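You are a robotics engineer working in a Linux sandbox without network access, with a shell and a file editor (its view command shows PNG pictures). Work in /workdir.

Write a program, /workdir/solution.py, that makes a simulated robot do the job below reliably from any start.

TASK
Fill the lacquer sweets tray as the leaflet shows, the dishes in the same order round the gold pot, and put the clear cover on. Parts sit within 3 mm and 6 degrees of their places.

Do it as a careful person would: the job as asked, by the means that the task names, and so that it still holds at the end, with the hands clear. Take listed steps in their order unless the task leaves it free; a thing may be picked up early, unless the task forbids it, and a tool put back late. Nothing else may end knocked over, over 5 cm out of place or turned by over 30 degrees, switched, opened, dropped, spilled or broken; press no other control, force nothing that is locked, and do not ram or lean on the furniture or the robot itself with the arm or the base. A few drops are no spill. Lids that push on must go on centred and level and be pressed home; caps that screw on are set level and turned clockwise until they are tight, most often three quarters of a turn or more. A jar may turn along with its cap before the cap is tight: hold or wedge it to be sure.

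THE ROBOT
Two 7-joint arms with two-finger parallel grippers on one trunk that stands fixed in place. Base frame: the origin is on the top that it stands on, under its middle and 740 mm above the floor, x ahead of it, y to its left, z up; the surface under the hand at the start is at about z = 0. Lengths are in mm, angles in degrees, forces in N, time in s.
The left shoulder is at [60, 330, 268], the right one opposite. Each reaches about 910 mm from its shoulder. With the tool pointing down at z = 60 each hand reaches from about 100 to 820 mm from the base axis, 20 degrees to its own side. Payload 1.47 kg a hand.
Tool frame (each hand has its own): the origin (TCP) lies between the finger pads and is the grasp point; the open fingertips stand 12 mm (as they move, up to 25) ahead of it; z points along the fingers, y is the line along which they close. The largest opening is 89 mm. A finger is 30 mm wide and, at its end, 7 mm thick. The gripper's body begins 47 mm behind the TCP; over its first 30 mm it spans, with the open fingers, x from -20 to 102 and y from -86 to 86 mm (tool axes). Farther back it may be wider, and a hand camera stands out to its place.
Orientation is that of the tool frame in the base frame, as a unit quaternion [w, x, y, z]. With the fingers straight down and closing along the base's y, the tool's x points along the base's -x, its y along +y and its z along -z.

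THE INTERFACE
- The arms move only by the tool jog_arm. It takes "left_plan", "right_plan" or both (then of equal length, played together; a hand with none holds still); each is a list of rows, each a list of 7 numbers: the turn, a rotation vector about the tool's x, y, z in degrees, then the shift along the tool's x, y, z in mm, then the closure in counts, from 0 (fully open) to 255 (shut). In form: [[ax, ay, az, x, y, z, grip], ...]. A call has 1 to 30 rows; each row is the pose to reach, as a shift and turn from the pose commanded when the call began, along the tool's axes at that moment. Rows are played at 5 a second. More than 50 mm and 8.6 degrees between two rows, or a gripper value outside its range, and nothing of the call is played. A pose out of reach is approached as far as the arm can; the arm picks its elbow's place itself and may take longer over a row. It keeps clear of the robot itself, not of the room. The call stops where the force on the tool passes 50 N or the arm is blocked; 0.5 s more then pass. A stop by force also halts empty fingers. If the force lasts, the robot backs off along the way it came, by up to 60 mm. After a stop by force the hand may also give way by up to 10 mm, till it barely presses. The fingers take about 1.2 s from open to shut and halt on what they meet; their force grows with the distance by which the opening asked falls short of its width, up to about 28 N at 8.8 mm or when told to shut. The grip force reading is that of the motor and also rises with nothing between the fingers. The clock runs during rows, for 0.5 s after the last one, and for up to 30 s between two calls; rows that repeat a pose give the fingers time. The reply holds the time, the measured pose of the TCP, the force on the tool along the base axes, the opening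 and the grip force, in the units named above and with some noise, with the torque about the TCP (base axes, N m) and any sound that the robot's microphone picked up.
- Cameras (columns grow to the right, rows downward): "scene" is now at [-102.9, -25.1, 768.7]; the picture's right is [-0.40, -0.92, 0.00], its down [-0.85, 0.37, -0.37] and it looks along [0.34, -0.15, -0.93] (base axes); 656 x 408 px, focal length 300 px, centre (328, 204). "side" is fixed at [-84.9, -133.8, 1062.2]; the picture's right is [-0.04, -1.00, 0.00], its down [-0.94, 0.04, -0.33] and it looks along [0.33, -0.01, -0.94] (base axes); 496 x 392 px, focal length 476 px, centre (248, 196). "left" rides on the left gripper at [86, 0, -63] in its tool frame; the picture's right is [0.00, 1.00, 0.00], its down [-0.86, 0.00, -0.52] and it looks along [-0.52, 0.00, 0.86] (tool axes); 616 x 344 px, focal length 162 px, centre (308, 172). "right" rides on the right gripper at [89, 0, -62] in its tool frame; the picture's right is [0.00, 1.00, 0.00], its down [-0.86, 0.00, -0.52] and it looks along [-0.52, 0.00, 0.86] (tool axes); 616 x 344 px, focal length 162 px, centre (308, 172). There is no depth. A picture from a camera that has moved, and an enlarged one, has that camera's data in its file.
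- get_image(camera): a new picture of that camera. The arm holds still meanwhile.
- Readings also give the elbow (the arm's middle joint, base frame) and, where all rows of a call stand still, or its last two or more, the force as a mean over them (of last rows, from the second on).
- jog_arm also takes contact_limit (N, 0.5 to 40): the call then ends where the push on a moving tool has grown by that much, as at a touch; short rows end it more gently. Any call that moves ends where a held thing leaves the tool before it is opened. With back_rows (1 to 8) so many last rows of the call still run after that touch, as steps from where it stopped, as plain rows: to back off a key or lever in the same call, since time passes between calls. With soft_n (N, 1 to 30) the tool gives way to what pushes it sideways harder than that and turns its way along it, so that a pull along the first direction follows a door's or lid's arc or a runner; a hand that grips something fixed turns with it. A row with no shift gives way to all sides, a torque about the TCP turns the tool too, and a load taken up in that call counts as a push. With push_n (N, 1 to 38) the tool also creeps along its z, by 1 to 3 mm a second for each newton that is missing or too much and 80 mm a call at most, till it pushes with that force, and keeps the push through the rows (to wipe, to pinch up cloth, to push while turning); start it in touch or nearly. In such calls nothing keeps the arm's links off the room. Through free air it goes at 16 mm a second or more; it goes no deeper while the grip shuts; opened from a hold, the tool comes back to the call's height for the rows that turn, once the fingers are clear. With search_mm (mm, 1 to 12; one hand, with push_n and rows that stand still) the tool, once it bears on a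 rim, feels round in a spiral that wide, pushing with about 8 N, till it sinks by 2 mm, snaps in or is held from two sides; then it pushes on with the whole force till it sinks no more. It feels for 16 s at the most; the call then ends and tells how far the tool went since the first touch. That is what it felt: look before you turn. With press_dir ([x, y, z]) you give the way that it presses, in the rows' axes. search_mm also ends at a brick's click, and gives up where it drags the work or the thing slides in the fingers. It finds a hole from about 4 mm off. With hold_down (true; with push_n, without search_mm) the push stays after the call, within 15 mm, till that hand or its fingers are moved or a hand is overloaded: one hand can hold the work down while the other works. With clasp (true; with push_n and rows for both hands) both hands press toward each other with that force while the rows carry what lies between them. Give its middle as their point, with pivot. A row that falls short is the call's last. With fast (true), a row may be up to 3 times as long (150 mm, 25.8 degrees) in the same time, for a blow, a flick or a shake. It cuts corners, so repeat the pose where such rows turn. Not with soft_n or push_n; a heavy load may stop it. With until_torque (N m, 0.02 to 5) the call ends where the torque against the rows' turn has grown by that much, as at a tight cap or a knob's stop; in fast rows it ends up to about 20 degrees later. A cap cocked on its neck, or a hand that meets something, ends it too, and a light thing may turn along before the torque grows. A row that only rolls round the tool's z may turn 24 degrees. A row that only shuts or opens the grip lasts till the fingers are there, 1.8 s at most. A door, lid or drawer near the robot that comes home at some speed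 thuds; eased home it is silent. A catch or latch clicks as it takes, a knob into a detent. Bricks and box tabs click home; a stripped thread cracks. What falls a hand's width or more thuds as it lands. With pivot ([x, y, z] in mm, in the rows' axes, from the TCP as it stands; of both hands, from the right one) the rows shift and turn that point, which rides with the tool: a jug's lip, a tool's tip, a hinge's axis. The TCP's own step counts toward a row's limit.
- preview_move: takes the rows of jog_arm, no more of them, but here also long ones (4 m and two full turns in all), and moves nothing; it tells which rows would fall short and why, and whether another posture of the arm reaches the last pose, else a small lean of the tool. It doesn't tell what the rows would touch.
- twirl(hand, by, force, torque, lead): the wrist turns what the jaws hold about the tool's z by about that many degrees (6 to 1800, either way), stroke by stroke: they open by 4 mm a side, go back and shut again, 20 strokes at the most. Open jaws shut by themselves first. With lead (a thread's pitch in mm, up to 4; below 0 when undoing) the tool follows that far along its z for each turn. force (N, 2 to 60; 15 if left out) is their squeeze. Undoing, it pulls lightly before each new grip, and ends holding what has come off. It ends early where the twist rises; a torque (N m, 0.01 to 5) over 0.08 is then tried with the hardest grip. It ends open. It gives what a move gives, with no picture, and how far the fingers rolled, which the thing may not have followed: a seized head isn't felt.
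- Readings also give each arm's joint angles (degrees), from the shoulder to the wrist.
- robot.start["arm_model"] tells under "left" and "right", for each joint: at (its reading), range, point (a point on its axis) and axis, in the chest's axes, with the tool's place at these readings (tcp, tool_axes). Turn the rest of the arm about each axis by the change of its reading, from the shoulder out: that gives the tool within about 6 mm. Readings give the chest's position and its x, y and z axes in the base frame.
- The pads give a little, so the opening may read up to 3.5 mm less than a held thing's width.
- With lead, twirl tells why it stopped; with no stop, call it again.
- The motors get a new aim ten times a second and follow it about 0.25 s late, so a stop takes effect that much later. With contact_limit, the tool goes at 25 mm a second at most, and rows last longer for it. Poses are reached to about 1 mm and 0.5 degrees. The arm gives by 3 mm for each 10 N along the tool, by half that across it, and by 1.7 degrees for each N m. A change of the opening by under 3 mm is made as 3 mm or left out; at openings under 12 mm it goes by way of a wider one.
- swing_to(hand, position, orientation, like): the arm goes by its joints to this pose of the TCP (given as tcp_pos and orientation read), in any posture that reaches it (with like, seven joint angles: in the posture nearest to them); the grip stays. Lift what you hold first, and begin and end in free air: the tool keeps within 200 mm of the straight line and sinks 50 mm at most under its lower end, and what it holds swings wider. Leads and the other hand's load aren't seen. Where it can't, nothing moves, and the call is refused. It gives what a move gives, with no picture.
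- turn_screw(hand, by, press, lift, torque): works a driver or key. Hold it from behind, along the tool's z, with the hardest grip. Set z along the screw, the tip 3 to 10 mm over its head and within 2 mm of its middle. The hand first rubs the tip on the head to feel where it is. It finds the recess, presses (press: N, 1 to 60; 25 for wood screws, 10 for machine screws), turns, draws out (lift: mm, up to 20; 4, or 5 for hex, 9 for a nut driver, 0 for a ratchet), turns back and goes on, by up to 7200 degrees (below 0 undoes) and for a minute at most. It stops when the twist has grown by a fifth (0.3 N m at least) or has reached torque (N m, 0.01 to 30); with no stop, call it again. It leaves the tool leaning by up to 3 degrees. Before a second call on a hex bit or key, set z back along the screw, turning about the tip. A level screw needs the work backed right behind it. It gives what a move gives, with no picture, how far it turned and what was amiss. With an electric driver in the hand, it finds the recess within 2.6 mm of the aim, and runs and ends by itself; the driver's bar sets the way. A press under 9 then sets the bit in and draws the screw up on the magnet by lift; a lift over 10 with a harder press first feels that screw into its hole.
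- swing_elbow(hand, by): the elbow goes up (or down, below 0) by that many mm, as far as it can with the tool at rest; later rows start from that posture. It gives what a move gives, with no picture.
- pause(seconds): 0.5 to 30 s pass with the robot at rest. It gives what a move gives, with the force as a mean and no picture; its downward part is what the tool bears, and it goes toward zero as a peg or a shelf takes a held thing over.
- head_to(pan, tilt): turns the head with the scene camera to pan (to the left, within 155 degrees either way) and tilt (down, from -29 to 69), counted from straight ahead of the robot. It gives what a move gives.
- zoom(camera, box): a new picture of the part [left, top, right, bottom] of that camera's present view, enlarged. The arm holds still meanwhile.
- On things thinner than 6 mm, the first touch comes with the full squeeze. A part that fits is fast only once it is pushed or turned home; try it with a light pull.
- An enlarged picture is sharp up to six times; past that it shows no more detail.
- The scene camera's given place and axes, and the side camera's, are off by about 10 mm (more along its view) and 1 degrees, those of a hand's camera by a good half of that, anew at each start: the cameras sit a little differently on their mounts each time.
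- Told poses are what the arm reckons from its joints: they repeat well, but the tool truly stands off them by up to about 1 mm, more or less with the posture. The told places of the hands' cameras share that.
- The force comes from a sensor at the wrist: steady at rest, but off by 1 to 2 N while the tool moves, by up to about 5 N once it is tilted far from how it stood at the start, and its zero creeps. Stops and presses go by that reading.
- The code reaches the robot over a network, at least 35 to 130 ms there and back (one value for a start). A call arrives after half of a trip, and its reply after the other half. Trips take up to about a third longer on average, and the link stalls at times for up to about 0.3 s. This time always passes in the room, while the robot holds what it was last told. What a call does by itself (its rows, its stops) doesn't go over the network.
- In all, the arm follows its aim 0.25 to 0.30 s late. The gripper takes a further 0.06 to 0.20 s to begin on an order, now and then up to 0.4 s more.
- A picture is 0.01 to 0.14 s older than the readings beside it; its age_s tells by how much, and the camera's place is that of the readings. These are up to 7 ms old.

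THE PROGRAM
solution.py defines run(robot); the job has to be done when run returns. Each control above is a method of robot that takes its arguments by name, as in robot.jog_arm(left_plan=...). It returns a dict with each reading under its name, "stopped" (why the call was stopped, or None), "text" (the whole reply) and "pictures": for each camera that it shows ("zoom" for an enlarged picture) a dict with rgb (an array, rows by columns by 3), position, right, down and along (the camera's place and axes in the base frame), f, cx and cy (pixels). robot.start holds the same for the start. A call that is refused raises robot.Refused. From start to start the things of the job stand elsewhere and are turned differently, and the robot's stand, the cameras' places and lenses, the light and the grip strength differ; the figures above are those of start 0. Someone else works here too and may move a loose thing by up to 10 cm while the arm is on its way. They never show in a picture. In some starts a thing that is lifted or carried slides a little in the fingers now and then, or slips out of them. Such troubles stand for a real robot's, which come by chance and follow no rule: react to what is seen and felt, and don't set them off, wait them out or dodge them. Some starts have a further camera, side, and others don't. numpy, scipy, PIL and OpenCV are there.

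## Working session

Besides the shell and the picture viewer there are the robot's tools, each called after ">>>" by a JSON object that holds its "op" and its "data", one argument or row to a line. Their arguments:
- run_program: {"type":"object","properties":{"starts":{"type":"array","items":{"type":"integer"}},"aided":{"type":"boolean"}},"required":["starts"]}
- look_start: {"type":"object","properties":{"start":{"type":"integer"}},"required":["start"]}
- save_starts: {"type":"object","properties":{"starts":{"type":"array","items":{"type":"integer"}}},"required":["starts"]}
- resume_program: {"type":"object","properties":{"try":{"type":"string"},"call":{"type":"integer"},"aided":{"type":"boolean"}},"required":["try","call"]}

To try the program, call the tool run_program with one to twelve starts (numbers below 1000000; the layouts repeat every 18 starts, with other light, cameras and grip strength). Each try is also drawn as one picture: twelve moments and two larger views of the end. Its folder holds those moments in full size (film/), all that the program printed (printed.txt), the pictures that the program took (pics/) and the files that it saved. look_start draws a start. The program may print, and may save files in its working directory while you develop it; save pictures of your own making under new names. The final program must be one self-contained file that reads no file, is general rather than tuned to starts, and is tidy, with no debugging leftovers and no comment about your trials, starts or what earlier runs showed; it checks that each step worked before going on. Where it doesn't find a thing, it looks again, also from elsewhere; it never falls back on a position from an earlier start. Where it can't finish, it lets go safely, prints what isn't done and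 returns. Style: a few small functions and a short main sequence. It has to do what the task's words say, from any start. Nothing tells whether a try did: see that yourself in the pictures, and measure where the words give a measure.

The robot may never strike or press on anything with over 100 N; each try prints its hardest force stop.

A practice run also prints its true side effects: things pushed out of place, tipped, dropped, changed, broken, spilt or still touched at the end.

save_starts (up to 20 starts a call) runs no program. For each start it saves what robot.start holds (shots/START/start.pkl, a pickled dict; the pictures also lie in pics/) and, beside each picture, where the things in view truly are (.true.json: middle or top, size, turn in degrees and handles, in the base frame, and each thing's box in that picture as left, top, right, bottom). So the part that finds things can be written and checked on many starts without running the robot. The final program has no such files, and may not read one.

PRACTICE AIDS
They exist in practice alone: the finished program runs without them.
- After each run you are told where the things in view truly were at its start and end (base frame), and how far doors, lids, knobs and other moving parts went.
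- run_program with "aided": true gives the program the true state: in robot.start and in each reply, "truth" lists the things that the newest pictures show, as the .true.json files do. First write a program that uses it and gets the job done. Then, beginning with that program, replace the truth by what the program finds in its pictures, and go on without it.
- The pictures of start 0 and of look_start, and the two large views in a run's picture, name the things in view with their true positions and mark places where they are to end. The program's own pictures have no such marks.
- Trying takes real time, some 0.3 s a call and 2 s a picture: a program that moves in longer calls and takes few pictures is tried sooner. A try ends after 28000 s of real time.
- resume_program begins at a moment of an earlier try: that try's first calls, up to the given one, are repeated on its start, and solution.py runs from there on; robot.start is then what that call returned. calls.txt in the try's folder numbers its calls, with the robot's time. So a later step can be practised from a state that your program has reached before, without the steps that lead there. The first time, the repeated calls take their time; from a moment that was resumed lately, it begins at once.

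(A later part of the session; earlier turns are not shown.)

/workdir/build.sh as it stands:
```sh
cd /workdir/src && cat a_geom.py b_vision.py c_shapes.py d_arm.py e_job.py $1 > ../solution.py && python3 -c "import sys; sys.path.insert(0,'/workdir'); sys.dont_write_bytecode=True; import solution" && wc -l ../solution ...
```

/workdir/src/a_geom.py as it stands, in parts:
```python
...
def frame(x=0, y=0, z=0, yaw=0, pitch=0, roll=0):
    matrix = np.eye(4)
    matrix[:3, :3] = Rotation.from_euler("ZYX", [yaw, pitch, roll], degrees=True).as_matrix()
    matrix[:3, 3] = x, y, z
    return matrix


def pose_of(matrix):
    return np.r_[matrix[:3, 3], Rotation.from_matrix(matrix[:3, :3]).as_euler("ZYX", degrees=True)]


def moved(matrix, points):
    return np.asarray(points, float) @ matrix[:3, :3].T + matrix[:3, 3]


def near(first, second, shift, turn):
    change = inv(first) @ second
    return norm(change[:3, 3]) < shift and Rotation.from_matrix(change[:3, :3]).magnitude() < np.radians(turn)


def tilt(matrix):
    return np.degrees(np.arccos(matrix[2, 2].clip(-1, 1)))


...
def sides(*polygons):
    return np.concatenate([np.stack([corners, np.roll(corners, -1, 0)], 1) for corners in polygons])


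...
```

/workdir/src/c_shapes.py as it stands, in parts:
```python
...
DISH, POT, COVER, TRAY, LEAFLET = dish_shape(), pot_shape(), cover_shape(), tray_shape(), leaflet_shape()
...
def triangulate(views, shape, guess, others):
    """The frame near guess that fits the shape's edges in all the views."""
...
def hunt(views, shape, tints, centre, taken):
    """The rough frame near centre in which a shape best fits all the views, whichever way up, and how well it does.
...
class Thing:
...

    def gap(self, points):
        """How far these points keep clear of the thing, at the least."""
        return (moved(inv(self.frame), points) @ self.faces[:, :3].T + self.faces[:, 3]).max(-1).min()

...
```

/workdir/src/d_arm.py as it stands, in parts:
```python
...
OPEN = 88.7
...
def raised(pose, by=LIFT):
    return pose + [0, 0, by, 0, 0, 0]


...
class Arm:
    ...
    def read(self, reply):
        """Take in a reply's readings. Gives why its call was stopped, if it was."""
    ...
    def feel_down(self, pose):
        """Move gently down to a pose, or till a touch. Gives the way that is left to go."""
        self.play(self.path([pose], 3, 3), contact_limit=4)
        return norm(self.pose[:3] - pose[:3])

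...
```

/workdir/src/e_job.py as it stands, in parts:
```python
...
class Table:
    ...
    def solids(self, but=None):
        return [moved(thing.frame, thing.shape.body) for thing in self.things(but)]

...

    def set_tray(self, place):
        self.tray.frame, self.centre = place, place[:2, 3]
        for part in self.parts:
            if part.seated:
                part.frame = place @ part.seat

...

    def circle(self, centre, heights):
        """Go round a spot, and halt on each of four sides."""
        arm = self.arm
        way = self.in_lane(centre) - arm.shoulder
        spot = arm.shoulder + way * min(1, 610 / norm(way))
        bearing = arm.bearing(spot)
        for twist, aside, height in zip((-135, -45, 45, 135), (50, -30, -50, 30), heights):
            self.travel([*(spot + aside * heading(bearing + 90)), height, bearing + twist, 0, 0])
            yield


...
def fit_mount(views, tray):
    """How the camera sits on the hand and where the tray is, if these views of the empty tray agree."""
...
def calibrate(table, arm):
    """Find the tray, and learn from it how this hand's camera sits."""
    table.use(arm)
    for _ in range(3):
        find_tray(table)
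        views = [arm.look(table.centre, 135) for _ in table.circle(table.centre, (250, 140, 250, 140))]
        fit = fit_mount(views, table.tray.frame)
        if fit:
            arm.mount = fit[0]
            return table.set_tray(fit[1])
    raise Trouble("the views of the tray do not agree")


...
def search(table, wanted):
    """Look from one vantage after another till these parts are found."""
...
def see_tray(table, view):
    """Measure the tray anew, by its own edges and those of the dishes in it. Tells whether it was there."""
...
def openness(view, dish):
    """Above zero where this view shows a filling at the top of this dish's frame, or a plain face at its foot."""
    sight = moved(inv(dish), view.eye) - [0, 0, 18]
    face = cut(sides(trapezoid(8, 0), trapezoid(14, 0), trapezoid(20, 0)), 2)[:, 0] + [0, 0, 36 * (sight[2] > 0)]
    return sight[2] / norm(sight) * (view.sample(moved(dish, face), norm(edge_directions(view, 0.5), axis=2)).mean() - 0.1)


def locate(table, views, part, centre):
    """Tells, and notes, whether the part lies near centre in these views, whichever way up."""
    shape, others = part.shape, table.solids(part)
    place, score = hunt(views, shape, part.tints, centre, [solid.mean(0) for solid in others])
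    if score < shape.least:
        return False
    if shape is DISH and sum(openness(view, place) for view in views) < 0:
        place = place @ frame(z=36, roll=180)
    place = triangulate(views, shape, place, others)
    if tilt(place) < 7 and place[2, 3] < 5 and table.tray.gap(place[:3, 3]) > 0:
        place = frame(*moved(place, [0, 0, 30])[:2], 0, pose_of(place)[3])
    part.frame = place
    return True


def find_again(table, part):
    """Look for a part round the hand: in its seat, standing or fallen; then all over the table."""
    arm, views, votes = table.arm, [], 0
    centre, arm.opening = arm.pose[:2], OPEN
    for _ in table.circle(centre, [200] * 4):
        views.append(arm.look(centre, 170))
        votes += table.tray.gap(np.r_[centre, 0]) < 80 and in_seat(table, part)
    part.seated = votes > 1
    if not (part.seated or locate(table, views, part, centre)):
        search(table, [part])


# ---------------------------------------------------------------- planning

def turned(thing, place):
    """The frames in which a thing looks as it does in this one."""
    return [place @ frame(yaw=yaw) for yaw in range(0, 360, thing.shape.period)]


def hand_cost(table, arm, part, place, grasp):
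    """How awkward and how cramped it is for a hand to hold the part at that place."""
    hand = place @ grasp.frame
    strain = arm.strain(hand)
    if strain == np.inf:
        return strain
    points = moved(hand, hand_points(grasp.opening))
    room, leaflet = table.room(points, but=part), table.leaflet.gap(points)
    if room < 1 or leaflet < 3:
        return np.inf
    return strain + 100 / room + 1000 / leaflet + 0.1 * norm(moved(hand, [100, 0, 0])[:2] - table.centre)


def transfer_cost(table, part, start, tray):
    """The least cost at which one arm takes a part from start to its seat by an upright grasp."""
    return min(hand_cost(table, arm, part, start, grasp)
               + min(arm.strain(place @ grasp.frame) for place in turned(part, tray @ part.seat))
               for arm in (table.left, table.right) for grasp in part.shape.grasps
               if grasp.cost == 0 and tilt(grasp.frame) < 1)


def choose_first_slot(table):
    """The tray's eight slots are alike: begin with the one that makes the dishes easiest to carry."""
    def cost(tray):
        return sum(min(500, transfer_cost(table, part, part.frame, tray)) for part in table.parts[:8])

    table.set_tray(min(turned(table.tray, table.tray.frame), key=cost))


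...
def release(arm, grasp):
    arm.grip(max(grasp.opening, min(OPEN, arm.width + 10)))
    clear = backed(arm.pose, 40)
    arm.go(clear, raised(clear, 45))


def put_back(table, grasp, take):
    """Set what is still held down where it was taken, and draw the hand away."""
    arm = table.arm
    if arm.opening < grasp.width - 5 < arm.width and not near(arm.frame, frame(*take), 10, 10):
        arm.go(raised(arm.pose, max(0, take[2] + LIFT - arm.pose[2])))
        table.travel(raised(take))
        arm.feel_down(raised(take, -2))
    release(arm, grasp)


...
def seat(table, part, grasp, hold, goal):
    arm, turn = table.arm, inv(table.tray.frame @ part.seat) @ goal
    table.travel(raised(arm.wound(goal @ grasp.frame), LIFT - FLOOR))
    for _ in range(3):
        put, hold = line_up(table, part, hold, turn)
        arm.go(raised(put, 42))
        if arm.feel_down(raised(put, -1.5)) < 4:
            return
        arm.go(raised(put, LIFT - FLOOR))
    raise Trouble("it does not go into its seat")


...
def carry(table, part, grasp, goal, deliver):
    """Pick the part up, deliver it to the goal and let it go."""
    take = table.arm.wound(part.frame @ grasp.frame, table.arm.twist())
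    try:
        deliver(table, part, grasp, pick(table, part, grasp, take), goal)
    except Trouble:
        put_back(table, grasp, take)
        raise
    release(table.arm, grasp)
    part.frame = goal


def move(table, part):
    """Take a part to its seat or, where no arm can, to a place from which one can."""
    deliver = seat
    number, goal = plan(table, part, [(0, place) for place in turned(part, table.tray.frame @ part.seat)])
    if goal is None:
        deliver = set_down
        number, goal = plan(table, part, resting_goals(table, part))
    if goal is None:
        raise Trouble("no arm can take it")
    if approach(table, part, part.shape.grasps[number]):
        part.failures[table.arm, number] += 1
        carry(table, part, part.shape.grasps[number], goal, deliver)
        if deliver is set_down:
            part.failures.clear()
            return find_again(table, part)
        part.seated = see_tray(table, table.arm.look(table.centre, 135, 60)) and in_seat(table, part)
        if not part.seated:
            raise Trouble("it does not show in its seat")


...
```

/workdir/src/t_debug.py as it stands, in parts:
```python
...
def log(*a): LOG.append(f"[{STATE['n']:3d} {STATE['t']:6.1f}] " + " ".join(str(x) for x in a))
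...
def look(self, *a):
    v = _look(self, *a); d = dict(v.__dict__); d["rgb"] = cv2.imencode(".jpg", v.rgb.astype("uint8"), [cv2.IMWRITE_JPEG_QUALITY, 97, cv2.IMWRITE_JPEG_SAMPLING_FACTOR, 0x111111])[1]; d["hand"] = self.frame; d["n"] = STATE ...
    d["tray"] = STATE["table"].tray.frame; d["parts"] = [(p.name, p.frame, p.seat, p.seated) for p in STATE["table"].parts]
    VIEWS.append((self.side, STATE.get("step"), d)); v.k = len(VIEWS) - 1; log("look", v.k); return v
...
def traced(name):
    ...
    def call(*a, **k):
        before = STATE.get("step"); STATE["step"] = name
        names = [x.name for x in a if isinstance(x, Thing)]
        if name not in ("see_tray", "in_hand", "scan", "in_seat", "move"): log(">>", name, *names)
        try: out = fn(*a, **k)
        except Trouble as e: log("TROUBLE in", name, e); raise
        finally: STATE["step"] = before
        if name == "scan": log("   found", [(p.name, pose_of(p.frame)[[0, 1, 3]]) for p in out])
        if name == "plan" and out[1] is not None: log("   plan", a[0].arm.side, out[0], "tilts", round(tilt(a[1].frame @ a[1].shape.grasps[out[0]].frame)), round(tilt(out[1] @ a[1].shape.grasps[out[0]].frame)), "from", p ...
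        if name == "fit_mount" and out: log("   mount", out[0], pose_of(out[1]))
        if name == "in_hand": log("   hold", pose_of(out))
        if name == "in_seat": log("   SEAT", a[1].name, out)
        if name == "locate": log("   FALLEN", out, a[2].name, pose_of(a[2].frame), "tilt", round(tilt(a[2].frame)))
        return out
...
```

```bash
cd /workdir && python3 - <<'E'
p='src/e_job.py'; s=open(p).read()
a=s.index("def locate("); b=s.index("# ---------------------------------------------------------------- planning")
s=s[:a]+'''def locate(table, views, part, centre):
    """The part's frame, whichever way up, if these views show it near centre."""
    taken = [moved(other.frame, other.shape.body).mean(0) for other in table.parts if other is not part]
    place, score = hunt(views, part.shape, part.tints, centre, taken)
    if score < part.shape.least:
        return None
    if part.shape is DISH and sum(openness(view, place) for view in views) < 0:
        place = place @ frame(z=36, roll=180)
    place = triangulate(views, part.shape, place, table.solids(part))
    floor = part.seat[2, 3] if norm(place[:2, 3] - table.centre) < 100 else 0
    if tilt(place) < 6 and abs(place[2, 3] - floor) < 3.5:
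        return frame(*moved(place, [0, 0, 30])[:2], floor, pose_of(place)[3])
    return place


def find_again(table, part):
    """Look for a part from four sides of where it was last, and failing that all over the table."""
    centre, table.arm.opening = part.frame[:2, 3], OPEN
    views = table.circle(centre, 170, [200] * 4)
    see_tray(table, views[0])
    place = locate(table, views, part, centre)
    if place is None:
        return search(table, [part])
    part.frame = place
    part.seated = any(near(place, seat, 2.5, 4) for seat in table.seats(part))


'''+s[b:]
s=s.replace('''    def circle(self, centre, heights):
        """Go round a spot, and halt on each of four sides."""
        arm = self.arm
''','''    def circle(self, centre, radius, heights):
        """Views of a spot from four sides."""
        arm, views = self.arm, []
''').replace('''            yield
''','''            views.append(arm.look(centre, radius))
        return views
''')
s=s.replace('''        views = [arm.look(table.centre, 135) for _ in table.circle(table.centre, (250, 140, 250, 140))]
        fit = fit_mount(views, table.tray.frame)
''','''        fit = fit_mount(table.circle(table.centre, 135, (250, 140, 250, 140)), table.tray.frame)
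''')
s=s.replace('''    def set_tray(self, place):''','''    def seats(self, part):
        return part.turned(self.tray.frame @ part.seat)

    def set_tray(self, place):''')
a=s.index("def turned("); b=s.index("def hand_cost(")
s=s[:a]+s[b:]
s=s.replace("turned(part, tray @ part.seat)","part.turned(tray @ part.seat)").replace("turned(table.tray, table.tray.frame)","table.tray.turned(table.tray.frame)").replace("turned(part, table.tray.frame @ part.seat)","table.seats(part)")
s=s.replace('''    except Trouble:
        put_back(table, grasp, take)
        raise
    release(table.arm, grasp)
    part.frame = goal
''','''    except Trouble:
        put_back(table, grasp, take)
        raise
    finally:
        part.frame = table.arm.frame @ inv(grasp.frame)
        release(table.arm, grasp)
''')
s=s.replace('''    """Set what is still held down where it was taken, and draw the hand away."""''','''    """Set what is still held down where it was taken."""''')
s=s.replace('''        arm.feel_down(raised(take, -2))
    release(arm, grasp)
''','''        arm.feel_down(raised(take, -2))
''')
open(p,'w').write(s)
p='src/c_shapes.py'; s=open(p).read()
s=s.replace('''    def gap(self, points):''','''    def turned(self, place):
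        """The frames in which the thing looks as it does in this one."""
        return [place @ frame(yaw=yaw) for yaw in range(0, 360, self.shape.period)]

    def gap(self, points):''')
open(p,'w').write(s)
p='src/t_debug.py'; s=open(p).read()
s=s.replace('''log("   FALLEN", out, a[2].name, pose_of(a[2].frame), "tilt", round(tilt(a[2].frame)))''','''log("   LOCATED", a[2].name, *([] if out is None else [pose_of(out), "tilt", round(tilt(out))]))''')
open(p,'w').write(s)
E
sh build.sh t_debug.py; grep -E "TROUBLE|plan |stopped" runs/016_start4/log.txt | sed 's/  */ /g' | cut -c1-170; grep -c "robot's body" runs/016_start*/log.txt
```

```text
1134 ../solution.py
[ 47 115.8] >> plan orange dish
[ 52 127.3] plan left 4 tilts 0 0 from [253.7 104.2 -0. 11.8 -0. 0. ] to [231.7 -45.8 6. 119.7 0. 0. ]
[ 65 151.6] jog_arm left 15 tcp [232.3, -46.9, 51.9] w 53.9 F [-0.6, 0.1, 0.2] elb [130.2, 258.9, 547.9] J [26, 11, 38, 140, -13, 32, 105] stopped in row 15 (left hand): 
[ 69 154.9] TROUBLE in move it does not show in its seat
[ 82 180.7] >> plan green dish
[ 85 186.8] plan left 4 tilts 0 0 from [ 468.2 268.4 -0. -169.7 0. -0. ] to [287.1 -40.1 6. 74.6 0. -0. ]
[ 98 214.5] jog_arm left 15 tcp [286.0, -39.8, 51.3] w 53.6 F [-0.1, 0.0, 0.2] elb [142.8, 255.0, 544.1] J [29, 13, 28, 136, -11, 33, 51] stopped in row 15 (left hand): t
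[102 217.9] TROUBLE in move it does not show in its seat
[115 241.9] >> plan white dish
[132 273.5] >> plan white dish
[161 289.8] plan right 25 tilts 12 12 from [166.5 280.5 -0. -27.8 -0. 0. ] to [425. 15.7 0. 180. 0. 0. ]
[172 323.8] jog_arm right 17 tcp [408.8, 11.2, 42.7] w 70.8 F [0.6, 0.2, -0.1] elb [259.8, -318.1, 487.9] J [-10, 36, 60, 124, -61, 50, -67] stopped in row 17 (right hand
[187 353.5] >> plan white dish
[190 363.5] plan right 0 tilts 0 0 from [426.1 14.5 0. 179.8 0. 0. ] to [330.5 -73.9 6. 29.4 0. -0. ]
[195 377.6] TROUBLE in pick it is not between the fingers
[197 380.9] TROUBLE in move it is not between the fingers
[205 400.2] >> plan white dish
[208 409.5] plan right 4 tilts 0 0 from [ 358.5 60.6 0. -179.1 0. 0. ] to [330.5 -73.9 6. 29.4 0. -0. ]
[222 435.8] jog_arm right 15 tcp [330.4, -73.2, 51.2] w 53.6 F [-0.7, -0.2, 0.4] elb [104.7, -289.0, 559.1] J [32, 2, 11, 149, -1, 28, 105] stopped in row 15 (right hand)
[226 439.1] >> plan red dish
[231 453.3] plan left 0 tilts 0 0 from [ 69.1 119.1 0. 164.6 -0. 0. ] to [ 336.4 -127.6 6. -16.1 -0. -0. ]
[249 486.2] TROUBLE in move it does not show in its seat
[262 513.7] >> plan purple dish
[265 519.6] plan left 0 tilts 0 0 from [360.6 274. 0. -84.7 0. -0. ] to [ 303.2 -172.3 6. -60.7 -0. -0. ]
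[278 543.7] jog_arm left 15 tcp [303.3, -171.6, 52.4] w 53.6 F [-1.1, 0.6, -0.9] elb [178.1, 174.9, 493.1] J [48, 31, 18, 107, -14, 44, 103] stopped in row 15 (left hand)
[282 547.1] TROUBLE in move it does not show in its seat
[295 572.8] >> plan purple dish
[298 582.1] plan left 4 tilts 2 0 from [ 303.6 -170.3 7.8 -60.8 1.8 -0.7] to [ 302.9 -172.1 6. -60.6 -0. -0. ]
[311 602.8] jog_arm left 15 tcp [303.7, -171.7, 57.9] w 53.6 F [-2.1, 1.8, -0.9] elb [200.0, 187.9, 489.0] J [38, 33, 29, 106, -23, 47, -72] stopped in row 14 (left hand)
[317 609.6] jog_arm left 15 tcp [303.4, -171.8, 63.7] w 53.6 F [-0.5, 0.0, -1.6] elb [199.1, 188.0, 489.9] J [38, 33, 30, 106, -23, 48, -71] stopped in row 12 (left hand)
[323 617.0] jog_arm left 15 tcp [303.5, -171.5, 56.4] w 53.6 F [-1.0, 0.5, -1.3] elb [201.0, 187.9, 487.8] J [38, 33, 30, 106, -24, 47, -71] stopped in row 15 (left hand)
[324 618.4] TROUBLE in seat it does not go into its seat
[327 627.5] jog_arm left 29 tcp [304.3, -171.1, 52.1] w 53.6 F [-0.7, 0.0, -0.3] elb [203.1, 187.0, 486.0] J [38, 34, 30, 106, -24, 46, -70] stopped in row 29 (left hand)
[329 631.0] TROUBLE in move it does not go into its seat
[341 650.8] >> plan yellow dish
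[344 658.0] plan left 0 tilts 0 0 from [306.9 365.3 -0. -82.6 -0. 0. ] to [ 247.8 -178.1 6. -105.9 -0. -0. ]
[361 684.1] >> plan pink dish
[364 689.6] plan left 0 tilts 0 0 from [341.7 142.5 0. 178.7 0. 0. ] to [ 205. -144.1 6. -150.7 -0. 0. ]
[377 712.9] jog_arm left 15 tcp [205.8, -144.5, 51.6] w 53.6 F [-2.4, 1.0, 0.3] elb [135.0, 195.1, 522.0] J [55, 22, 18, 122, -10, 38, 20] stopped in row 15 (left hand): 
[381 716.2] TROUBLE in move it does not show in its seat
[393 739.3] >> plan blue dish
[399 756.7] plan right 4 tilts 0 0 from [446.8 129.2 -0. -10.1 -0. -0. ] to [199.1 -89.5 6. 164.5 0. 0. ]
[414 788.9] jog_arm right 15 tcp [198.5, -90.5, 52.7] w 53.6 F [0.0, 0.1, 0.8] elb [9.2, -337.1, 561.2] J [36, -18, 28, 168, 17, 29, -27] stopped in row 15 (right hand): 
[418 792.3] >> plan pot
[423 804.6] plan left 20 tilts 0 0 from [611.6 360.7 0. 18.2 -0. 0. ] to [ 268.2 -109.6 6. -16. 0. 0. ]
[437 836.4] jog_arm left 15 tcp [271.1, -108.8, 68.6] w 20.3 F [-1.7, 0.5, -1.8] elb [100.0, 195.9, 530.9] J [80, 18, -17, 123, 12, 41, -96] stopped in row 15 (left hand)
[441 839.9] >> plan cover
[447 854.5] plan right 8 tilts 0 0 from [ 436.3 -435.6 0. 24.9 0. 0. ] to [ 269. -108.9 16. 74.5 -0. 0. ]
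[460 881.5] jog_arm right 15 tcp [268.9, -108.1, 94.1] w 24.1 F [-0.2, 0.1, -1.3] elb [26.9, -360.0, 562.2] J [44, -19, 2, 161, 2, 38, -119] stopped in row 15 (right hand
runs/016_start2/log.txt:0
runs/016_start4/log.txt:0
```

```bash
cd /workdir && python3 - <<'E'
p='src/e_job.py'; s=open(p).read()
s=s.replace("        if arm.feel_down(raised(put, -1.5)) < 4:\n","        if any(arm.feel_down(raised(put, -1.5)) < 4 for _ in range(3)):  # a rub on a wall ends a touch, too\n")
open(p,'w').write(s)
E
sh build.sh t_debug.py
```

```text
1134 ../solution.py
```

>>> {"op": "run_program", "data": {
  "starts": [2,5,6,7,8,9]
}}

```text
start 2: the program ran to its end; ended at 737 s after 371 calls; force stops 0; side effects: none; picture: runs/017_start2/film.png
truly, at the start (base frame, mm): lacquer sweets tray middle [384.0, -268.0, 13.0], turned -91.0 degrees; red date dish middle [276.0, 98.0, 18.0], turned 39.0 degrees; white melon seed dish middle [399.0, 116.0, 18.0], turned -66.0 degrees; green pumpkin seed dish middle [493.0, 28.0, 18.0], turned -179.0 degrees; orange kumquat dish middle [250.0, -30.0, 18.0], turned 173.0 degrees; blue lotus seed dish middle [457.0, -65.0, 18.0], turned -3.0 degrees; pink peanut dish middle [90.0, -159.0, 18.0], turned 20.0 degrees; yellow walnut dish middle [140.0, -30.0, 18.0], turned 82.0 degrees; purple raisin dish middle [357.0, -52.0, 18.0], turned -92.0 degrees; gold candy pot middle [535.0, 193.0, 28.0], turned 114.0 degrees; clear cover middle [312.0, -593.0, 37.0], turned -76.0 degrees; leaflet middle [611.0, -261.0, 133.0], turned -89.0 degrees; battery candle middle [380.0, 235.0, 37.0], turned 90.0 degrees; brass thumb nut middle [260.0, 255.0, 9.0], turned 90.0 degrees
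truly, at the end (base frame, mm): lacquer sweets tray middle [384.0, -268.0, 13.0], turned -91.0 degrees; red date dish middle [433.0, -321.0, 24.0], turned -47.0 degrees; white melon seed dish middle [456.0, -270.0, 24.0], turned -1.0 degrees; green pumpkin seed dish middle [436.0, -219.0, 24.0], turned 43.0 degrees; orange kumquat dish middle [386.0, -197.0, 24.0], turned 88.0 degrees; blue lotus seed dish middle [335.0, -215.0, 24.0], turned 133.0 degrees; pink peanut dish middle [312.0, -266.0, 24.0], turned 178.0 degrees; yellow walnut dish middle [332.0, -318.0, 24.0], turned -137.0 degrees; purple raisin dish middle [382.0, -340.0, 24.0], turned -92.0 degrees; gold candy pot middle [384.0, -268.0, 34.0], turned 44.0 degrees; clear cover middle [385.0, -268.0, 53.0], turned -47.0 degrees; lantern base middle [330.0, 600.0, 76.0], turned -90.0 degrees; brass thumb nut middle [260.0, 450.0, 9.0], turned 90.0 degrees; leaflet middle [614.0, 580.0, 133.0], turned -90.0 degrees; brass thumb nut middle [260.0, 385.0, 9.0], turned 90.0 degrees; lantern roof middle [405.0, 380.0, 30.0], turned -95.0 degrees
The orange dish: it is not between the fingers. Looking for it again.
The pink dish: the right arm did not get to its goal: stopped in row 6 (right hand): the held thing left the tool; the commanded pose is now the measured one. Looking for it again.
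The pink dish: the fingers met something. Looking for it again.
The pink dish: the right arm did not get to its goal: stopped in row 1 (right hand): the held thing left the tool; the commanded pose is now the measured one. Looking for it again.
sim 737.1 calls 371 cpu 32 relays 1

start 5: the program ran to its end; ended at 569 s after 304 calls; force stops 0; side effects: none; picture: runs/017_start5/film.png
truly, at the start (base frame, mm): lacquer sweets tray middle [335.0, -108.0, 13.0], turned -101.0 degrees; red date dish middle [375.0, 359.0, 18.0], turned -89.0 degrees; white melon seed dish middle [182.0, 313.0, 18.0], turned 176.0 degrees; green pumpkin seed dish middle [443.0, 199.0, 18.0], turned -180.0 degrees; orange kumquat dish middle [139.0, 2.0, 18.0], turned -30.0 degrees; blue lotus seed dish middle [461.0, 87.0, 18.0], turned 1.0 degrees; pink peanut dish middle [338.0, 130.0, 18.0], turned -157.0 degrees; yellow walnut dish middle [284.0, 236.0, 18.0], turned -14.0 degrees; purple raisin dish middle [161.0, 110.0, 18.0], turned -21.0 degrees; gold candy pot middle [509.0, 415.0, 28.0], turned -122.0 degrees; clear cover middle [332.0, -440.0, 37.0], turned 38.0 degrees; leaflet middle [617.0, -79.0, 133.0], turned -90.0 degrees; battery candle middle [380.0, 435.0, 37.0], turned 90.0 degrees
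truly, at the end (base frame, mm): lacquer sweets tray middle [335.0, -108.0, 13.0], turned -101.0 degrees; red date dish middle [293.0, -49.0, 24.0], turned 125.0 degrees; white melon seed dish middle [264.0, -95.0, 24.0], turned 170.0 degrees; green pumpkin seed dish middle [275.0, -149.0, 24.0], turned -145.0 degrees; orange kumquat dish middle [322.0, -178.0, 24.0], turned -101.0 degrees; blue lotus seed dish middle [374.0, -168.0, 24.0], turned -56.0 degrees; pink peanut dish middle [406.0, -121.0, 24.0], turned -11.0 degrees; yellow walnut dish middle [395.0, -68.0, 24.0], turned 34.0 degrees; purple raisin dish middle [349.0, -37.0, 24.0], turned 79.0 degrees; gold candy pot middle [334.0, -108.0, 34.0], turned 170.0 degrees; clear cover middle [335.0, -109.0, 53.0], turned 124.0 degrees; brass thumb nut middle [260.0, 650.0, 9.0], turned 90.0 degrees; brass thumb nut middle [260.0, 585.0, 9.0], turned 90.0 degrees; lantern roof middle [405.0, 580.0, 30.0], turned -95.0 degrees; brass thumb nut middle [260.0, 520.0, 9.0], turned 90.0 degrees; battery candle middle [380.0, 435.0, 37.0], turned 90.0 degrees
sim 569.0 calls 304 cpu 16 relays 1

start 6: the program ran to its end; ended at 503 s after 261 calls; force stops 0; side effects: none; picture: runs/017_start6/film.png
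truly, at the start (base frame, mm): lacquer sweets tray middle [260.0, -258.0, 13.0], turned -95.0 degrees; red date dish middle [55.0, 191.0, 18.0], turned 1.0 degrees; white melon seed dish middle [334.0, 196.0, 18.0], turned -158.0 degrees; green pumpkin seed dish middle [409.0, 60.0, 18.0], turned 179.0 degrees; orange kumquat dish middle [228.0, -54.0, 18.0], turned -2.0 degrees; blue lotus seed dish middle [323.0, -57.0, 18.0], turned 16.0 degrees; pink peanut dish middle [129.0, -63.0, 18.0], turned -162.0 degrees; yellow walnut dish middle [107.0, 50.0, 18.0], turned 173.0 degrees; purple raisin dish middle [269.0, 50.0, 18.0], turned 47.0 degrees; gold candy pot middle [438.0, 176.0, 28.0], turned -87.0 degrees; clear cover middle [173.0, -557.0, 37.0], turned 135.0 degrees; leaflet middle [555.0, -203.0, 133.0], turned -92.0 degrees; battery candle middle [330.0, 285.0, 37.0], turned 90.0 degrees
truly, at the end (base frame, mm): lacquer sweets tray middle [260.0, -258.0, 13.0], turned -95.0 degrees; red date dish middle [188.0, -251.0, 24.0], turned 175.0 degrees; white melon seed dish middle [205.0, -305.0, 24.0], turned -139.0 degrees; green pumpkin seed dish middle [254.0, -329.0, 24.0], turned -95.0 degrees; orange kumquat dish middle [307.0, -313.0, 24.0], turned -50.0 degrees; blue lotus seed dish middle [332.0, -264.0, 24.0], turned -5.0 degrees; pink peanut dish middle [315.0, -211.0, 24.0], turned 40.0 degrees; yellow walnut dish middle [265.0, -186.0, 24.0], turned 85.0 degrees; purple raisin dish middle [213.0, -202.0, 24.0], turned 130.0 degrees; gold candy pot middle [260.0, -257.0, 34.0], turned 175.0 degrees; clear cover middle [260.0, -258.0, 53.0], turned 176.0 degrees; lantern base middle [280.0, 650.0, 76.0], turned -90.0 degrees; leaflet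 middle [564.0, 630.0, 133.0], turned -90.0 degrees; brass thumb nut middle [210.0, 500.0, 9.0], turned 90.0 degrees; lantern roof middle [355.0, 430.0, 30.0], turned -95.0 degrees; brass thumb nut middle [210.0, 435.0, 9.0], turned 90.0 degrees
sim 503.0 calls 261 cpu 12 relays 0

start 7: the program ran to its end; ended at 551 s after 291 calls; force stops 0; side effects: none; picture: runs/017_start7/film.png
truly, at the start (base frame, mm): lacquer sweets tray middle [320.0, -174.0, 13.0], turned -95.0 degrees; red date dish middle [348.0, 202.0, 18.0], turned 117.0 degrees; white melon seed dish middle [93.0, -96.0, 18.0], turned -74.0 degrees; green pumpkin seed dish middle [523.0, 184.0, 18.0], turned 24.0 degrees; orange kumquat dish middle [215.0, 3.0, 18.0], turned -13.0 degrees; blue lotus seed dish middle [447.0, 63.0, 18.0], turned -11.0 degrees; pink peanut dish middle [347.0, 8.0, 18.0], turned 7.0 degrees; yellow walnut dish middle [194.0, 108.0, 18.0], turned -166.0 degrees; purple raisin dish middle [102.0, 132.0, 18.0], turned 167.0 degrees; gold candy pot middle [464.0, 287.0, 28.0], turned 179.0 degrees; clear cover middle [285.0, -492.0, 37.0], turned -112.0 degrees; leaflet middle [612.0, -153.0, 133.0], turned -91.0 degrees; battery candle middle [380.0, 335.0, 37.0], turned 90.0 degrees
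truly, at the end (base frame, mm): lacquer sweets tray middle [321.0, -174.0, 13.0], turned -95.0 degrees; red date dish middle [266.0, -221.0, 24.0], turned -139.0 degrees; white melon seed dish middle [315.0, -246.0, 24.0], turned -94.0 degrees; green pumpkin seed dish middle [367.0, -228.0, 24.0], turned -50.0 degrees; orange kumquat dish middle [392.0, -180.0, 24.0], turned -4.0 degrees; blue lotus seed dish middle [376.0, -128.0, 24.0], turned 40.0 degrees; pink peanut dish middle [326.0, -102.0, 24.0], turned 86.0 degrees; yellow walnut dish middle [274.0, -119.0, 24.0], turned 131.0 degrees; purple raisin dish middle [249.0, -169.0, 24.0], turned 175.0 degrees; gold candy pot middle [320.0, -174.0, 34.0], turned 130.0 degrees; clear cover middle [321.0, -174.0, 53.0], turned 86.0 degrees; brass thumb nut middle [260.0, 485.0, 9.0], turned 90.0 degrees; lantern roof middle [405.0, 480.0, 30.0], turned -95.0 degrees; leaflet middle [614.0, 680.0, 133.0], turned -90.0 degrees; brass thumb nut middle [260.0, 420.0, 9.0], turned 90.0 degrees; battery candle middle [380.0, 335.0, 37.0], turned 90.0 degrees
The pink dish: it is not between the fingers. Looking for it again.
sim 551.0 calls 291 cpu 16 relays 0

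start 8: the program ran to its end; ended at 524 s after 279 calls; force stops 0; side effects: none; picture: runs/017_start8/film.png
truly, at the start (base frame, mm): lacquer sweets tray middle [322.0, -270.0, 13.0], turned -84.0 degrees; red date dish middle [298.0, 186.0, 18.0], turned 103.0 degrees; white melon seed dish middle [168.0, 161.0, 18.0], turned 90.0 degrees; green pumpkin seed dish middle [524.0, 41.0, 18.0], turned -74.0 degrees; orange kumquat dish middle [247.0, -100.0, 18.0], turned 83.0 degrees; blue lotus seed dish middle [449.0, -56.0, 18.0], turned -2.0 degrees; pink peanut dish middle [359.0, -93.0, 18.0], turned 177.0 degrees; yellow walnut dish middle [196.0, 65.0, 18.0], turned 113.0 degrees; purple raisin dish middle [304.0, 34.0, 18.0], turned -2.0 degrees; gold candy pot middle [517.0, 146.0, 28.0], turned 90.0 degrees; clear cover middle [199.0, -541.0, 37.0], turned -163.0 degrees; leaflet middle [601.0, -263.0, 133.0], turned -87.0 degrees; battery candle middle [380.0, 235.0, 37.0], turned 90.0 degrees; brass thumb nut middle [260.0, 255.0, 9.0], turned 90.0 degrees
truly, at the end (base frame, mm): lacquer sweets tray middle [321.0, -272.0, 13.0], turned -83.0 degrees; red date dish middle [265.0, -227.0, 24.0], turned 142.0 degrees; white melon seed dish middle [250.0, -281.0, 24.0], turned -173.0 degrees; green pumpkin seed dish middle [277.0, -329.0, 24.0], turned -128.0 degrees; orange kumquat dish middle [331.0, -343.0, 24.0], turned -83.0 degrees; blue lotus seed dish middle [378.0, -316.0, 24.0], turned -38.0 degrees; pink peanut dish middle [393.0, -263.0, 24.0], turned 7.0 degrees; yellow walnut dish middle [366.0, -215.0, 24.0], turned 52.0 degrees; purple raisin dish middle [314.0, -200.0, 24.0], turned 97.0 degrees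; gold candy pot middle [322.0, -271.0, 34.0], turned -173.0 degrees; clear cover middle [322.0, -271.0, 53.0], turned -83.0 degrees; lantern base middle [330.0, 600.0, 76.0], turned -90.0 degrees; brass thumb nut middle [260.0, 450.0, 9.0], turned 90.0 degrees; leaflet middle [613.0, 580.0, 133.0], turned -90.0 degrees; brass thumb nut middle [260.0, 385.0, 9.0], turned 90.0 degrees; pine parts board middle [355.0, 865.0, 15.0], turned -90.0 degrees
sim 524.4 calls 279 cpu 13 relays 0

start 9: the program ran to its end; ended at 1334 s after 657 calls; force stops 0; side effects: none; picture: runs/017_start9/film.png
truly, at the start (base frame, mm): lacquer sweets tray middle [327.0, -225.0, 13.0], turned 49.0 degrees; red date dish middle [372.0, 224.0, 18.0], turned -118.0 degrees; white melon seed dish middle [147.0, 208.0, 18.0], turned 97.0 degrees; green pumpkin seed dish middle [527.0, 75.0, 18.0], turned -81.0 degrees; orange kumquat dish middle [261.0, -13.0, 18.0], turned -9.0 degrees; blue lotus seed dish middle [121.0, 32.0, 18.0], turned -124.0 degrees; pink peanut dish middle [355.0, 13.0, 18.0], turned -173.0 degrees; yellow walnut dish middle [253.0, 117.0, 18.0], turned 169.0 degrees; purple raisin dish middle [431.0, 117.0, 18.0], turned -171.0 degrees; gold candy pot middle [623.0, 248.0, 28.0], turned 123.0 degrees; clear cover middle [201.0, -528.0, 37.0], turned -165.0 degrees; leaflet middle [598.0, -217.0, 133.0], turned -90.0 degrees; battery candle middle [380.0, 335.0, 37.0], turned 90.0 degrees
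truly, at the end (base frame, mm): lacquer sweets tray middle [328.0, -226.0, 13.0], turned 49.0 degrees; red date dish middle [334.0, -297.0, 24.0], turned -85.0 degrees; white melon seed dish middle [383.0, -272.0, 24.0], turned -40.0 degrees; green pumpkin seed dish middle [400.0, -222.0, 24.0], turned 4.0 degrees; orange kumquat dish middle [374.0, -171.0, 24.0], turned 49.0 degrees; blue lotus seed dish middle [322.0, -155.0, 24.0], turned 94.0 degrees; pink peanut dish middle [274.0, -178.0, 24.0], turned 140.0 degrees; yellow walnut dish middle [255.0, -232.0, 24.0], turned -176.0 degrees; purple raisin dish middle [281.0, -281.0, 24.0], turned -130.0 degrees; gold candy pot middle [622.0, 249.0, 28.0], turned 123.0 degrees; clear cover middle [201.0, -528.0, 37.0], turned -165.0 degrees; lantern base middle [330.0, 700.0, 76.0], turned -90.0 degrees; brass thumb nut middle [260.0, 550.0, 9.0], turned 90.0 degrees; brass thumb nut middle [260.0, 485.0, 9.0], turned 90.0 degrees; lantern roof middle [405.0, 480.0, 30.0], turned -95.0 degrees; leaflet middle [614.0, 680.0, 133.0], turned -90.0 degrees
The orange dish: it does not go into its seat. Looking for it again.
The yellow dish: it does not go into its seat. Looking for it again.
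The yellow dish: the fingers met something. Looking for it again.
The blue dish: it does not show in its seat. Looking for it again.
The pot: it is not where it was. Looking for it again.
The pot: it does not go into its seat. Looking for it again.
The pot: it is not where it was. Looking for it again.
The pot: it is not where it was. Looking for it again.
The pot: it is not where it was. Looking for it again.
The pot: it is not where it was. Looking for it again.
The pot: it is not where it was. Looking for it again.
The pot: it is not where it was. Looking for it again.
The pot: it is not where it was. Looking for it again.
The pot: it is not where it was. Looking for it again.
Not in place: pot, cover (the pot does not get into the tray)
sim 1334.1 calls 657 cpu 108 relays 0
```

```bash
cd /workdir && grep -E "TROUBLE|plan [lr]|stopped|hunt|LOCATED|hold|match (approach|in_seat)|mount" runs/017_start9/log.txt | sed -e 's/ elb \[[^]]*\]//' -e 's/  */ /g' -e 's/J \[[^]]*\]//' | cut -c1-150 | awk 'NR<24 || NR>62' | head -90
```

```text
[ 17 42.0] >> fit_mount
[ 17 42.0] match fit_mount 96 share 1.0 at [ 327. -219.6 -6.1 3.7 0. -0. ] shift [-2.7 2.7 -6.1 -1.3 0. -0. ]
[ 17 42.0] match fit_mount 96 share 0.78 at [ 322.1 -224.1 -6. 3.6 0. -0. ] shift [-8. -1.5 -6. -1.4 0. -0. ]
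[ 17 42.0] match fit_mount 96 share 0.94 at [ 327.5 -228.3 -6.4 3.7 -0. 0. ] shift [-3. -6. -6.4 -1.3 -0. 0. ]
[ 17 42.0] match fit_mount 96 share 0.86 at [ 332. -224.1 -6.7 3.8 0. 0. ] shift [ 1.8 -2.3 -6.7 -1.2 0. 0. ]
[ 17 42.0] match fit_mount 96 share 1.0 at [ 327.3 -223.9 0.1 3.3 -0. -0. ] shift [ 0.1 0.1 0.1 -0. -0. -0. ]
[ 17 42.0] match fit_mount 96 share 0.78 at [ 327.2 -224.1 -0.2 3.3 -0. 0. ] shift [-0. -0.1 -0.2 -0. -0. 0. ]
[ 17 42.0] match fit_mount 96 share 0.94 at [ 327.3 -223.9 -0.1 3.3 -0. 0. ] shift [ 0.1 0.1 -0.1 0. -0. 0. ]
[ 17 42.0] match fit_mount 96 share 0.8 at [ 327.1 -224.2 -0.3 3.4 0. 0. ] shift [-0.1 -0.2 -0.3 0.1 0. 0. ]
[ 17 42.0] mount [-0.8 -1.9 -7.8 0.2 -0.3 -0.3] [ 327.2 -224. 0. 3.4 0. 0. ]
[ 32 80.6] >> fit_mount
[ 32 80.6] match fit_mount 96 share 0.65 at [ 322.9 -225.9 5. 3.5 0. 0. ] shift [-7.5 -3.3 5. -1.5 0. 0. ]
[ 32 80.6] match fit_mount 96 share 0.59 at [ 338.2 -230. 0.4 3.5 -0. 0. ] shift [ 7.5 -8.7 0.4 -1.5 -0. 0. ]
[ 32 80.6] match fit_mount 96 share 0.67 at [ 331.3 -218.8 7.6 3.5 0. -0. ] shift [ 1.5 3. 7.6 -1.5 0. -0. ]
[ 32 80.6] match fit_mount 96 share 0.66 at [ 322.6 -216.9 7.9 3.6 0. -0. ] shift [-6.9 5.7 7.9 -1.4 0. -0. ]
[ 32 80.6] match fit_mount 96 share 0.67 at [ 328.3 -222.2 1. 5. 0. 0. ] shift [ 0.8 0. 1. -0. 0. 0. ]
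[ 32 80.6] match fit_mount 96 share 0.47 at [ 326.3 -223.6 0.6 4.9 0. 0. ] shift [-1.3 -1.1 0.6 -0.1 0. 0. ]
[ 32 80.6] match fit_mount 96 share 0.69 at [ 327.3 -222.5 0.7 5. -0. -0. ] shift [-0.2 -0.1 0.7 0. -0. -0. ]
[ 32 80.6] match fit_mount 96 share 0.67 at [ 327.5 -222.4 -0.1 5. 0. 0. ] shift [-0. -0. -0.1 -0. 0. 0. ]
[ 32 80.6] mount [ 4. 1.9 8.4 -1.2 0.7 0.8] [ 327.5 -222.5 0. 5.1 0. 0. ]
[ 57 134.4] plan left 4 tilts 0 0 from [268.4 -23.3 -0. -8.2 -0. -0. ] to [ 373.7 -167.3 6. 50.1 0. 0. ]
[ 59 137.7] match approach 40 share 0.75 at [258.5 -14.1 -0. -7.6 -0. -0. ] shift [-11.1 7.7 -0. 0.6 0. -0. ]
[ 62 141.5] plan left 4 tilts 0 0 from [258.5 -14.1 -0. -7.6 -0. -0. ] to [ 373.7 -167.3 6. 50.1 0. 0. ]
[168 326.1] match in_seat 32 share 1.0 at [ 399.4 -219.3 5.5 3.5 0.1 0.8] shift [ 0.6 -0.9 -0.5 -0.4 0.1 0.8]
[172 334.7] plan right 0 tilts 0 0 from [152.8 200.1 0. 98.1 0. 0. ] to [ 381.1 -270.7 6. -41.1 -0. 0. ]
[174 340.8] match approach 40 share 1.0 at [147.1 208.6 -0. 97. 0. 0. ] shift [ 9.2 4.4 -0. -1.1 0. 0. ]
[177 347.8] plan right 0 tilts 0 0 from [147.1 208.6 -0. 97. 0. 0. ] to [ 381.1 -270.7 6. -41.1 -0. 0. ]
[179 353.8] match approach 40 share 1.0 at [147.5 208.4 -0. 97.1 0. 0. ] shift [-0.2 -0.3 -0. 0.1 0. -0. ]
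[183 360.4] hold [-0.6 0.4 46.1 90.3 -0.6 -0.7]
[187 370.3] hold [-0.3 0.4 46.5 90.5 -0.1 -0.9]
[189 371.2] hold [ 0.2 0.2 46.1 90.5 -0. -0.6]
[191 376.2] jog_arm right 15 tcp [380.8, -271.5, 53.8] w 53.6 F [0.2, -0.1, -0.1]  stopped in row 15 (right hand): the force on the tool changed by as
[195 379.3] match in_seat 32 share 1.0 at [ 380.9 -272.1 4.8 -41.5 0.6 -0.8] shift [ 0. -1.2 -1.2 -0.6 0.6 -0.8]
[195 379.3] >> plan red dish
[198 385.1] plan right 0 tilts 0 0 from [ 367.4 213.7 -0. -117.8 -0. -0. ] to [ 332.4 -295.8 6. -85.9 0. 0. ]
[200 389.7] match approach 40 share 0.82 at [ 369.1 222.8 -0. -117.9 -0. -0. ] shift [-8.9 -2.7 -0. -0.1 0. 0. ]
[200 389.7] >> plan red dish
[203 394.7] plan right 0 tilts 0 0 from [ 369.1 222.8 -0. -117.9 -0. -0. ] to [ 332.4 -295.8 6. -85.9 0. 0. ]
[205 399.4] match approach 40 share 0.98 at [ 371.6 225.1 -0. -118.1 -0. -0. ] shift [-3.2 1.1 -0. -0.2 -0. -0. ]
[209 406.4] hold [-0.1 1.2 46.4 90.4 -0.6 -0.5]
[212 414.1] hold [-0.3 1.2 46.3 90.3 -0.2 -0.5]
[214 415.0] hold [-0.1 1.4 46.4 90.5 -0.2 -0.6]
[216 420.2] jog_arm right 15 tcp [331.9, -296.0, 51.9] w 53.6 F [0.5, -0.5, 0.4]  stopped in row 15 (right hand): the force on the tool changed by as 
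[220 423.3] match in_seat 32 share 1.0 at [ 331.2 -295.4 4.9 -86.3 1. -0.7] shift [-0.4 -0.8 -1.1 -0.3 1. -0.7]
[223 428.9] plan right 0 tilts 0 0 from [ 430. 105.5 0. -170. -0. 0. ] to [ 279.8 -278.2 6. -131. 0. -0. ]
[225 435.1] match approach 40 share 0.72 at [ 432. 114.2 -0. -171.7 -0. 0. ] shift [-3.5 -8.2 -0. -1.7 -0. -0. ]
[228 442.3] plan right 0 tilts 0 0 from [ 432. 114.2 -0. -171.7 -0. 0. ] to [ 279.8 -278.2 6. -131. 0. -0. ]
[230 448.6] match approach 40 share 1.0 at [ 431.8 117.8 -0. -171.5 -0. 0. ] shift [-0.3 -3.6 -0. 0.2 -0. -0. ]
[234 454.7] hold [ 0.2 -0.3 47.6 90.5 -0.5 -0.1]
[237 461.2] hold [-0.1 -0.3 47.5 90.4 -0.2 -0.4]
[239 462.2] hold [ 0.1 -0.3 48. 90.5 -0.5 -0.4]
[241 467.1] jog_arm right 15 tcp [279.1, -277.8, 53.4] w 53.6 F [-0.7, -0.2, 0.6]  stopped in row 15 (right hand): the force on the tool changed by as
[245 470.0] match in_seat 32 share 1.0 at [ 280.4 -277.1 4.9 -131.3 0.5 -0.8] shift [-0.7 -1. -1.1 -0.5 0.5 -0.8]
[248 476.0] plan right 4 tilts 0 0 from [262.1 109.8 0. 170.5 0. 0. ] to [ 255.9 -229.1 6. -175.8 0. -0. ]
[250 478.2] match approach 40 share 0.75 at [256.1 117.7 0. 168.8 0. 0. ] shift [ 7.2 -6.7 -0. -1.7 -0. 0. ]
[255 492.9] plan left 0 tilts 0 0 from [256.1 117.7 0. 168.8 0. 0. ] to [ 255.9 -229.1 6. -175.8 0. -0. ]
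[257 496.8] match approach 40 share 0.72 at [252.3 117. -0. 170.6 -0. 0. ] shift [ 3.6 1.4 -0. 1.8 -0. 0. ]
[261 503.9] hold [-0.9 3.6 44.5 91.1 -1.2 -0.9]
[264 509.7] hold [-0.5 3.3 44.4 90.8 -0.6 -0.1]
[266 510.9] hold [-0.5 3.2 44.1 90.6 -0.6 -0.2]
[268 514.9] jog_arm left 15 tcp [257.8, -234.0, 62.5] w 54.8 F [-0.5, 0.4, 0.3]  stopped in row 12 (left hand): the force on the tool changed by as mu
[269 515.9] jog_arm left 5 tcp [257.8, -233.8, 62.3] w 54.5 F [-0.5, 1.1, 0.4]  stopped in row 2 (left hand): the force on the tool changed by as much
[270 516.9] jog_arm left 5 tcp [257.9, -233.7, 62.3] w 54.5 F [-0.1, 0.8, 0.2]  stopped in row 2 (left hand): the force on the tool changed by as much
[272 518.3] hold [-0.3 4. 44.4 89.9 0.5 -0.6]
[274 519.3] hold [-0.4 4.2 45. 90.2 0.5 -0.4]
[276 523.8] jog_arm left 15 tcp [257.0, -230.9, 56.7] w 54.5 F [-0.1, 0.2, -0.5]  stopped in row 15 (left hand): the force on the tool changed by as m
[277 524.7] jog_arm left 3 tcp [256.8, -231.1, 56.3] w 54.5 F [-0.2, 0.4, -0.4]  stopped in row 2 (left hand): the force on the tool changed by as muc
[278 525.7] jog_arm left 3 tcp [257.0, -231.6, 55.9] w 54.5 F [-1.6, 1.8, 0.8]  stopped in row 2 (left hand): the force on the tool changed by as much
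[280 527.1] hold [ 0.1 3.4 44.2 89.6 -0.3 0.2]
[282 528.2] hold [-0. 3.5 44.3 89.4 -0.4 0.3]
[284 532.5] jog_arm left 15 tcp [256.2, -231.9, 57.7] w 54.5 F [-0.9, 2.6, 0.3]  stopped in row 14 (left hand): the force on the tool changed by as mu
[285 533.7] jog_arm left 3 tcp [257.1, -232.3, 56.4] w 54.5 F [-0.2, 0.7, -0.4]  stopped in row 3 (left hand): the force on the tool changed by as muc
[286 534.6] jog_arm left 3 tcp [256.6, -232.2, 56.0] w 54.5 F [-1.0, 1.9, 0.1]  stopped in row 2 (left hand): the force on the tool changed by as much
[287 536.1] TROUBLE in seat it does not go into its seat
[290 547.5] jog_arm left 29 tcp [252.5, 116.6, 45.4] w 53.9 F [0.0, 0.7, 0.6]  stopped in row 29 (left hand): the force on the tool changed by as much
[292 550.6] TROUBLE in move it does not go into its seat
[300 567.5] hunt [252.7 118.1 0.5 169.6 -0.5 -1. ] tilt 1 score 0.64 open [0.57, 0.62, 0.5, 0.55]
[300 567.5] LOCATED yellow dish [251.6 115.3 -5. 170.8 -0.8 3.1] tilt 3
[305 584.9] plan right 4 tilts 3 0 from [251.6 115.3 -5. 170.8 -0.8 3.1] to [ 261.3 -232.2 6. -173.1 0. -0. ]
[307 587.3] match approach 40 share 0.95 at [251.1 114.5 -3. 169.4 -1.1 1.9] shift [ 0.5 1. 1.9 -1.4 -0.3 -1.2]
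[309 592.0] jog_arm right 15 tcp [253.0, 117.1, 48.7] w 66.1 F [0.4, -0.1, 0.6]  stopped in row 15 (right hand): the force on the tool changed by as m
[309 592.0] TROUBLE in pick the fingers met something
[311 595.2] TROUBLE in move the fingers met something
[319 615.3] hunt [326.8 116.7 0.5 172.7 0.7 0.2] tilt 1 score 0.7 open [0.55, 0.55, 0.57, 0.54]
[319 615.3] LOCATED yellow dish [326.9 117. 0. 172.6 0. 0. ] tilt 0
[322 625.1] plan right 0 tilts 0 0 from [326.9 117. 0. 172.6 0. 0. ] to [ 261.3 -232.2 6. -173.1 0. -0. ]
[324 631.5] match approach 40 share 0.95 at [326.6 117.1 -0. 172.4 -0. -0. ] shift [ 0.3 -0. -0. -0.2 -0. -0. ]
[328 638.3] hold [-0.2 0.5 45.4 90.3 -0.1 -0.8]
[331 644.0] hold [-0.1 0.6 45.3 90.3 -0.2 -0.6]
[333 645.0] hold [-0.1 0.7 46. 90.2 -0.3 -0.6]
```

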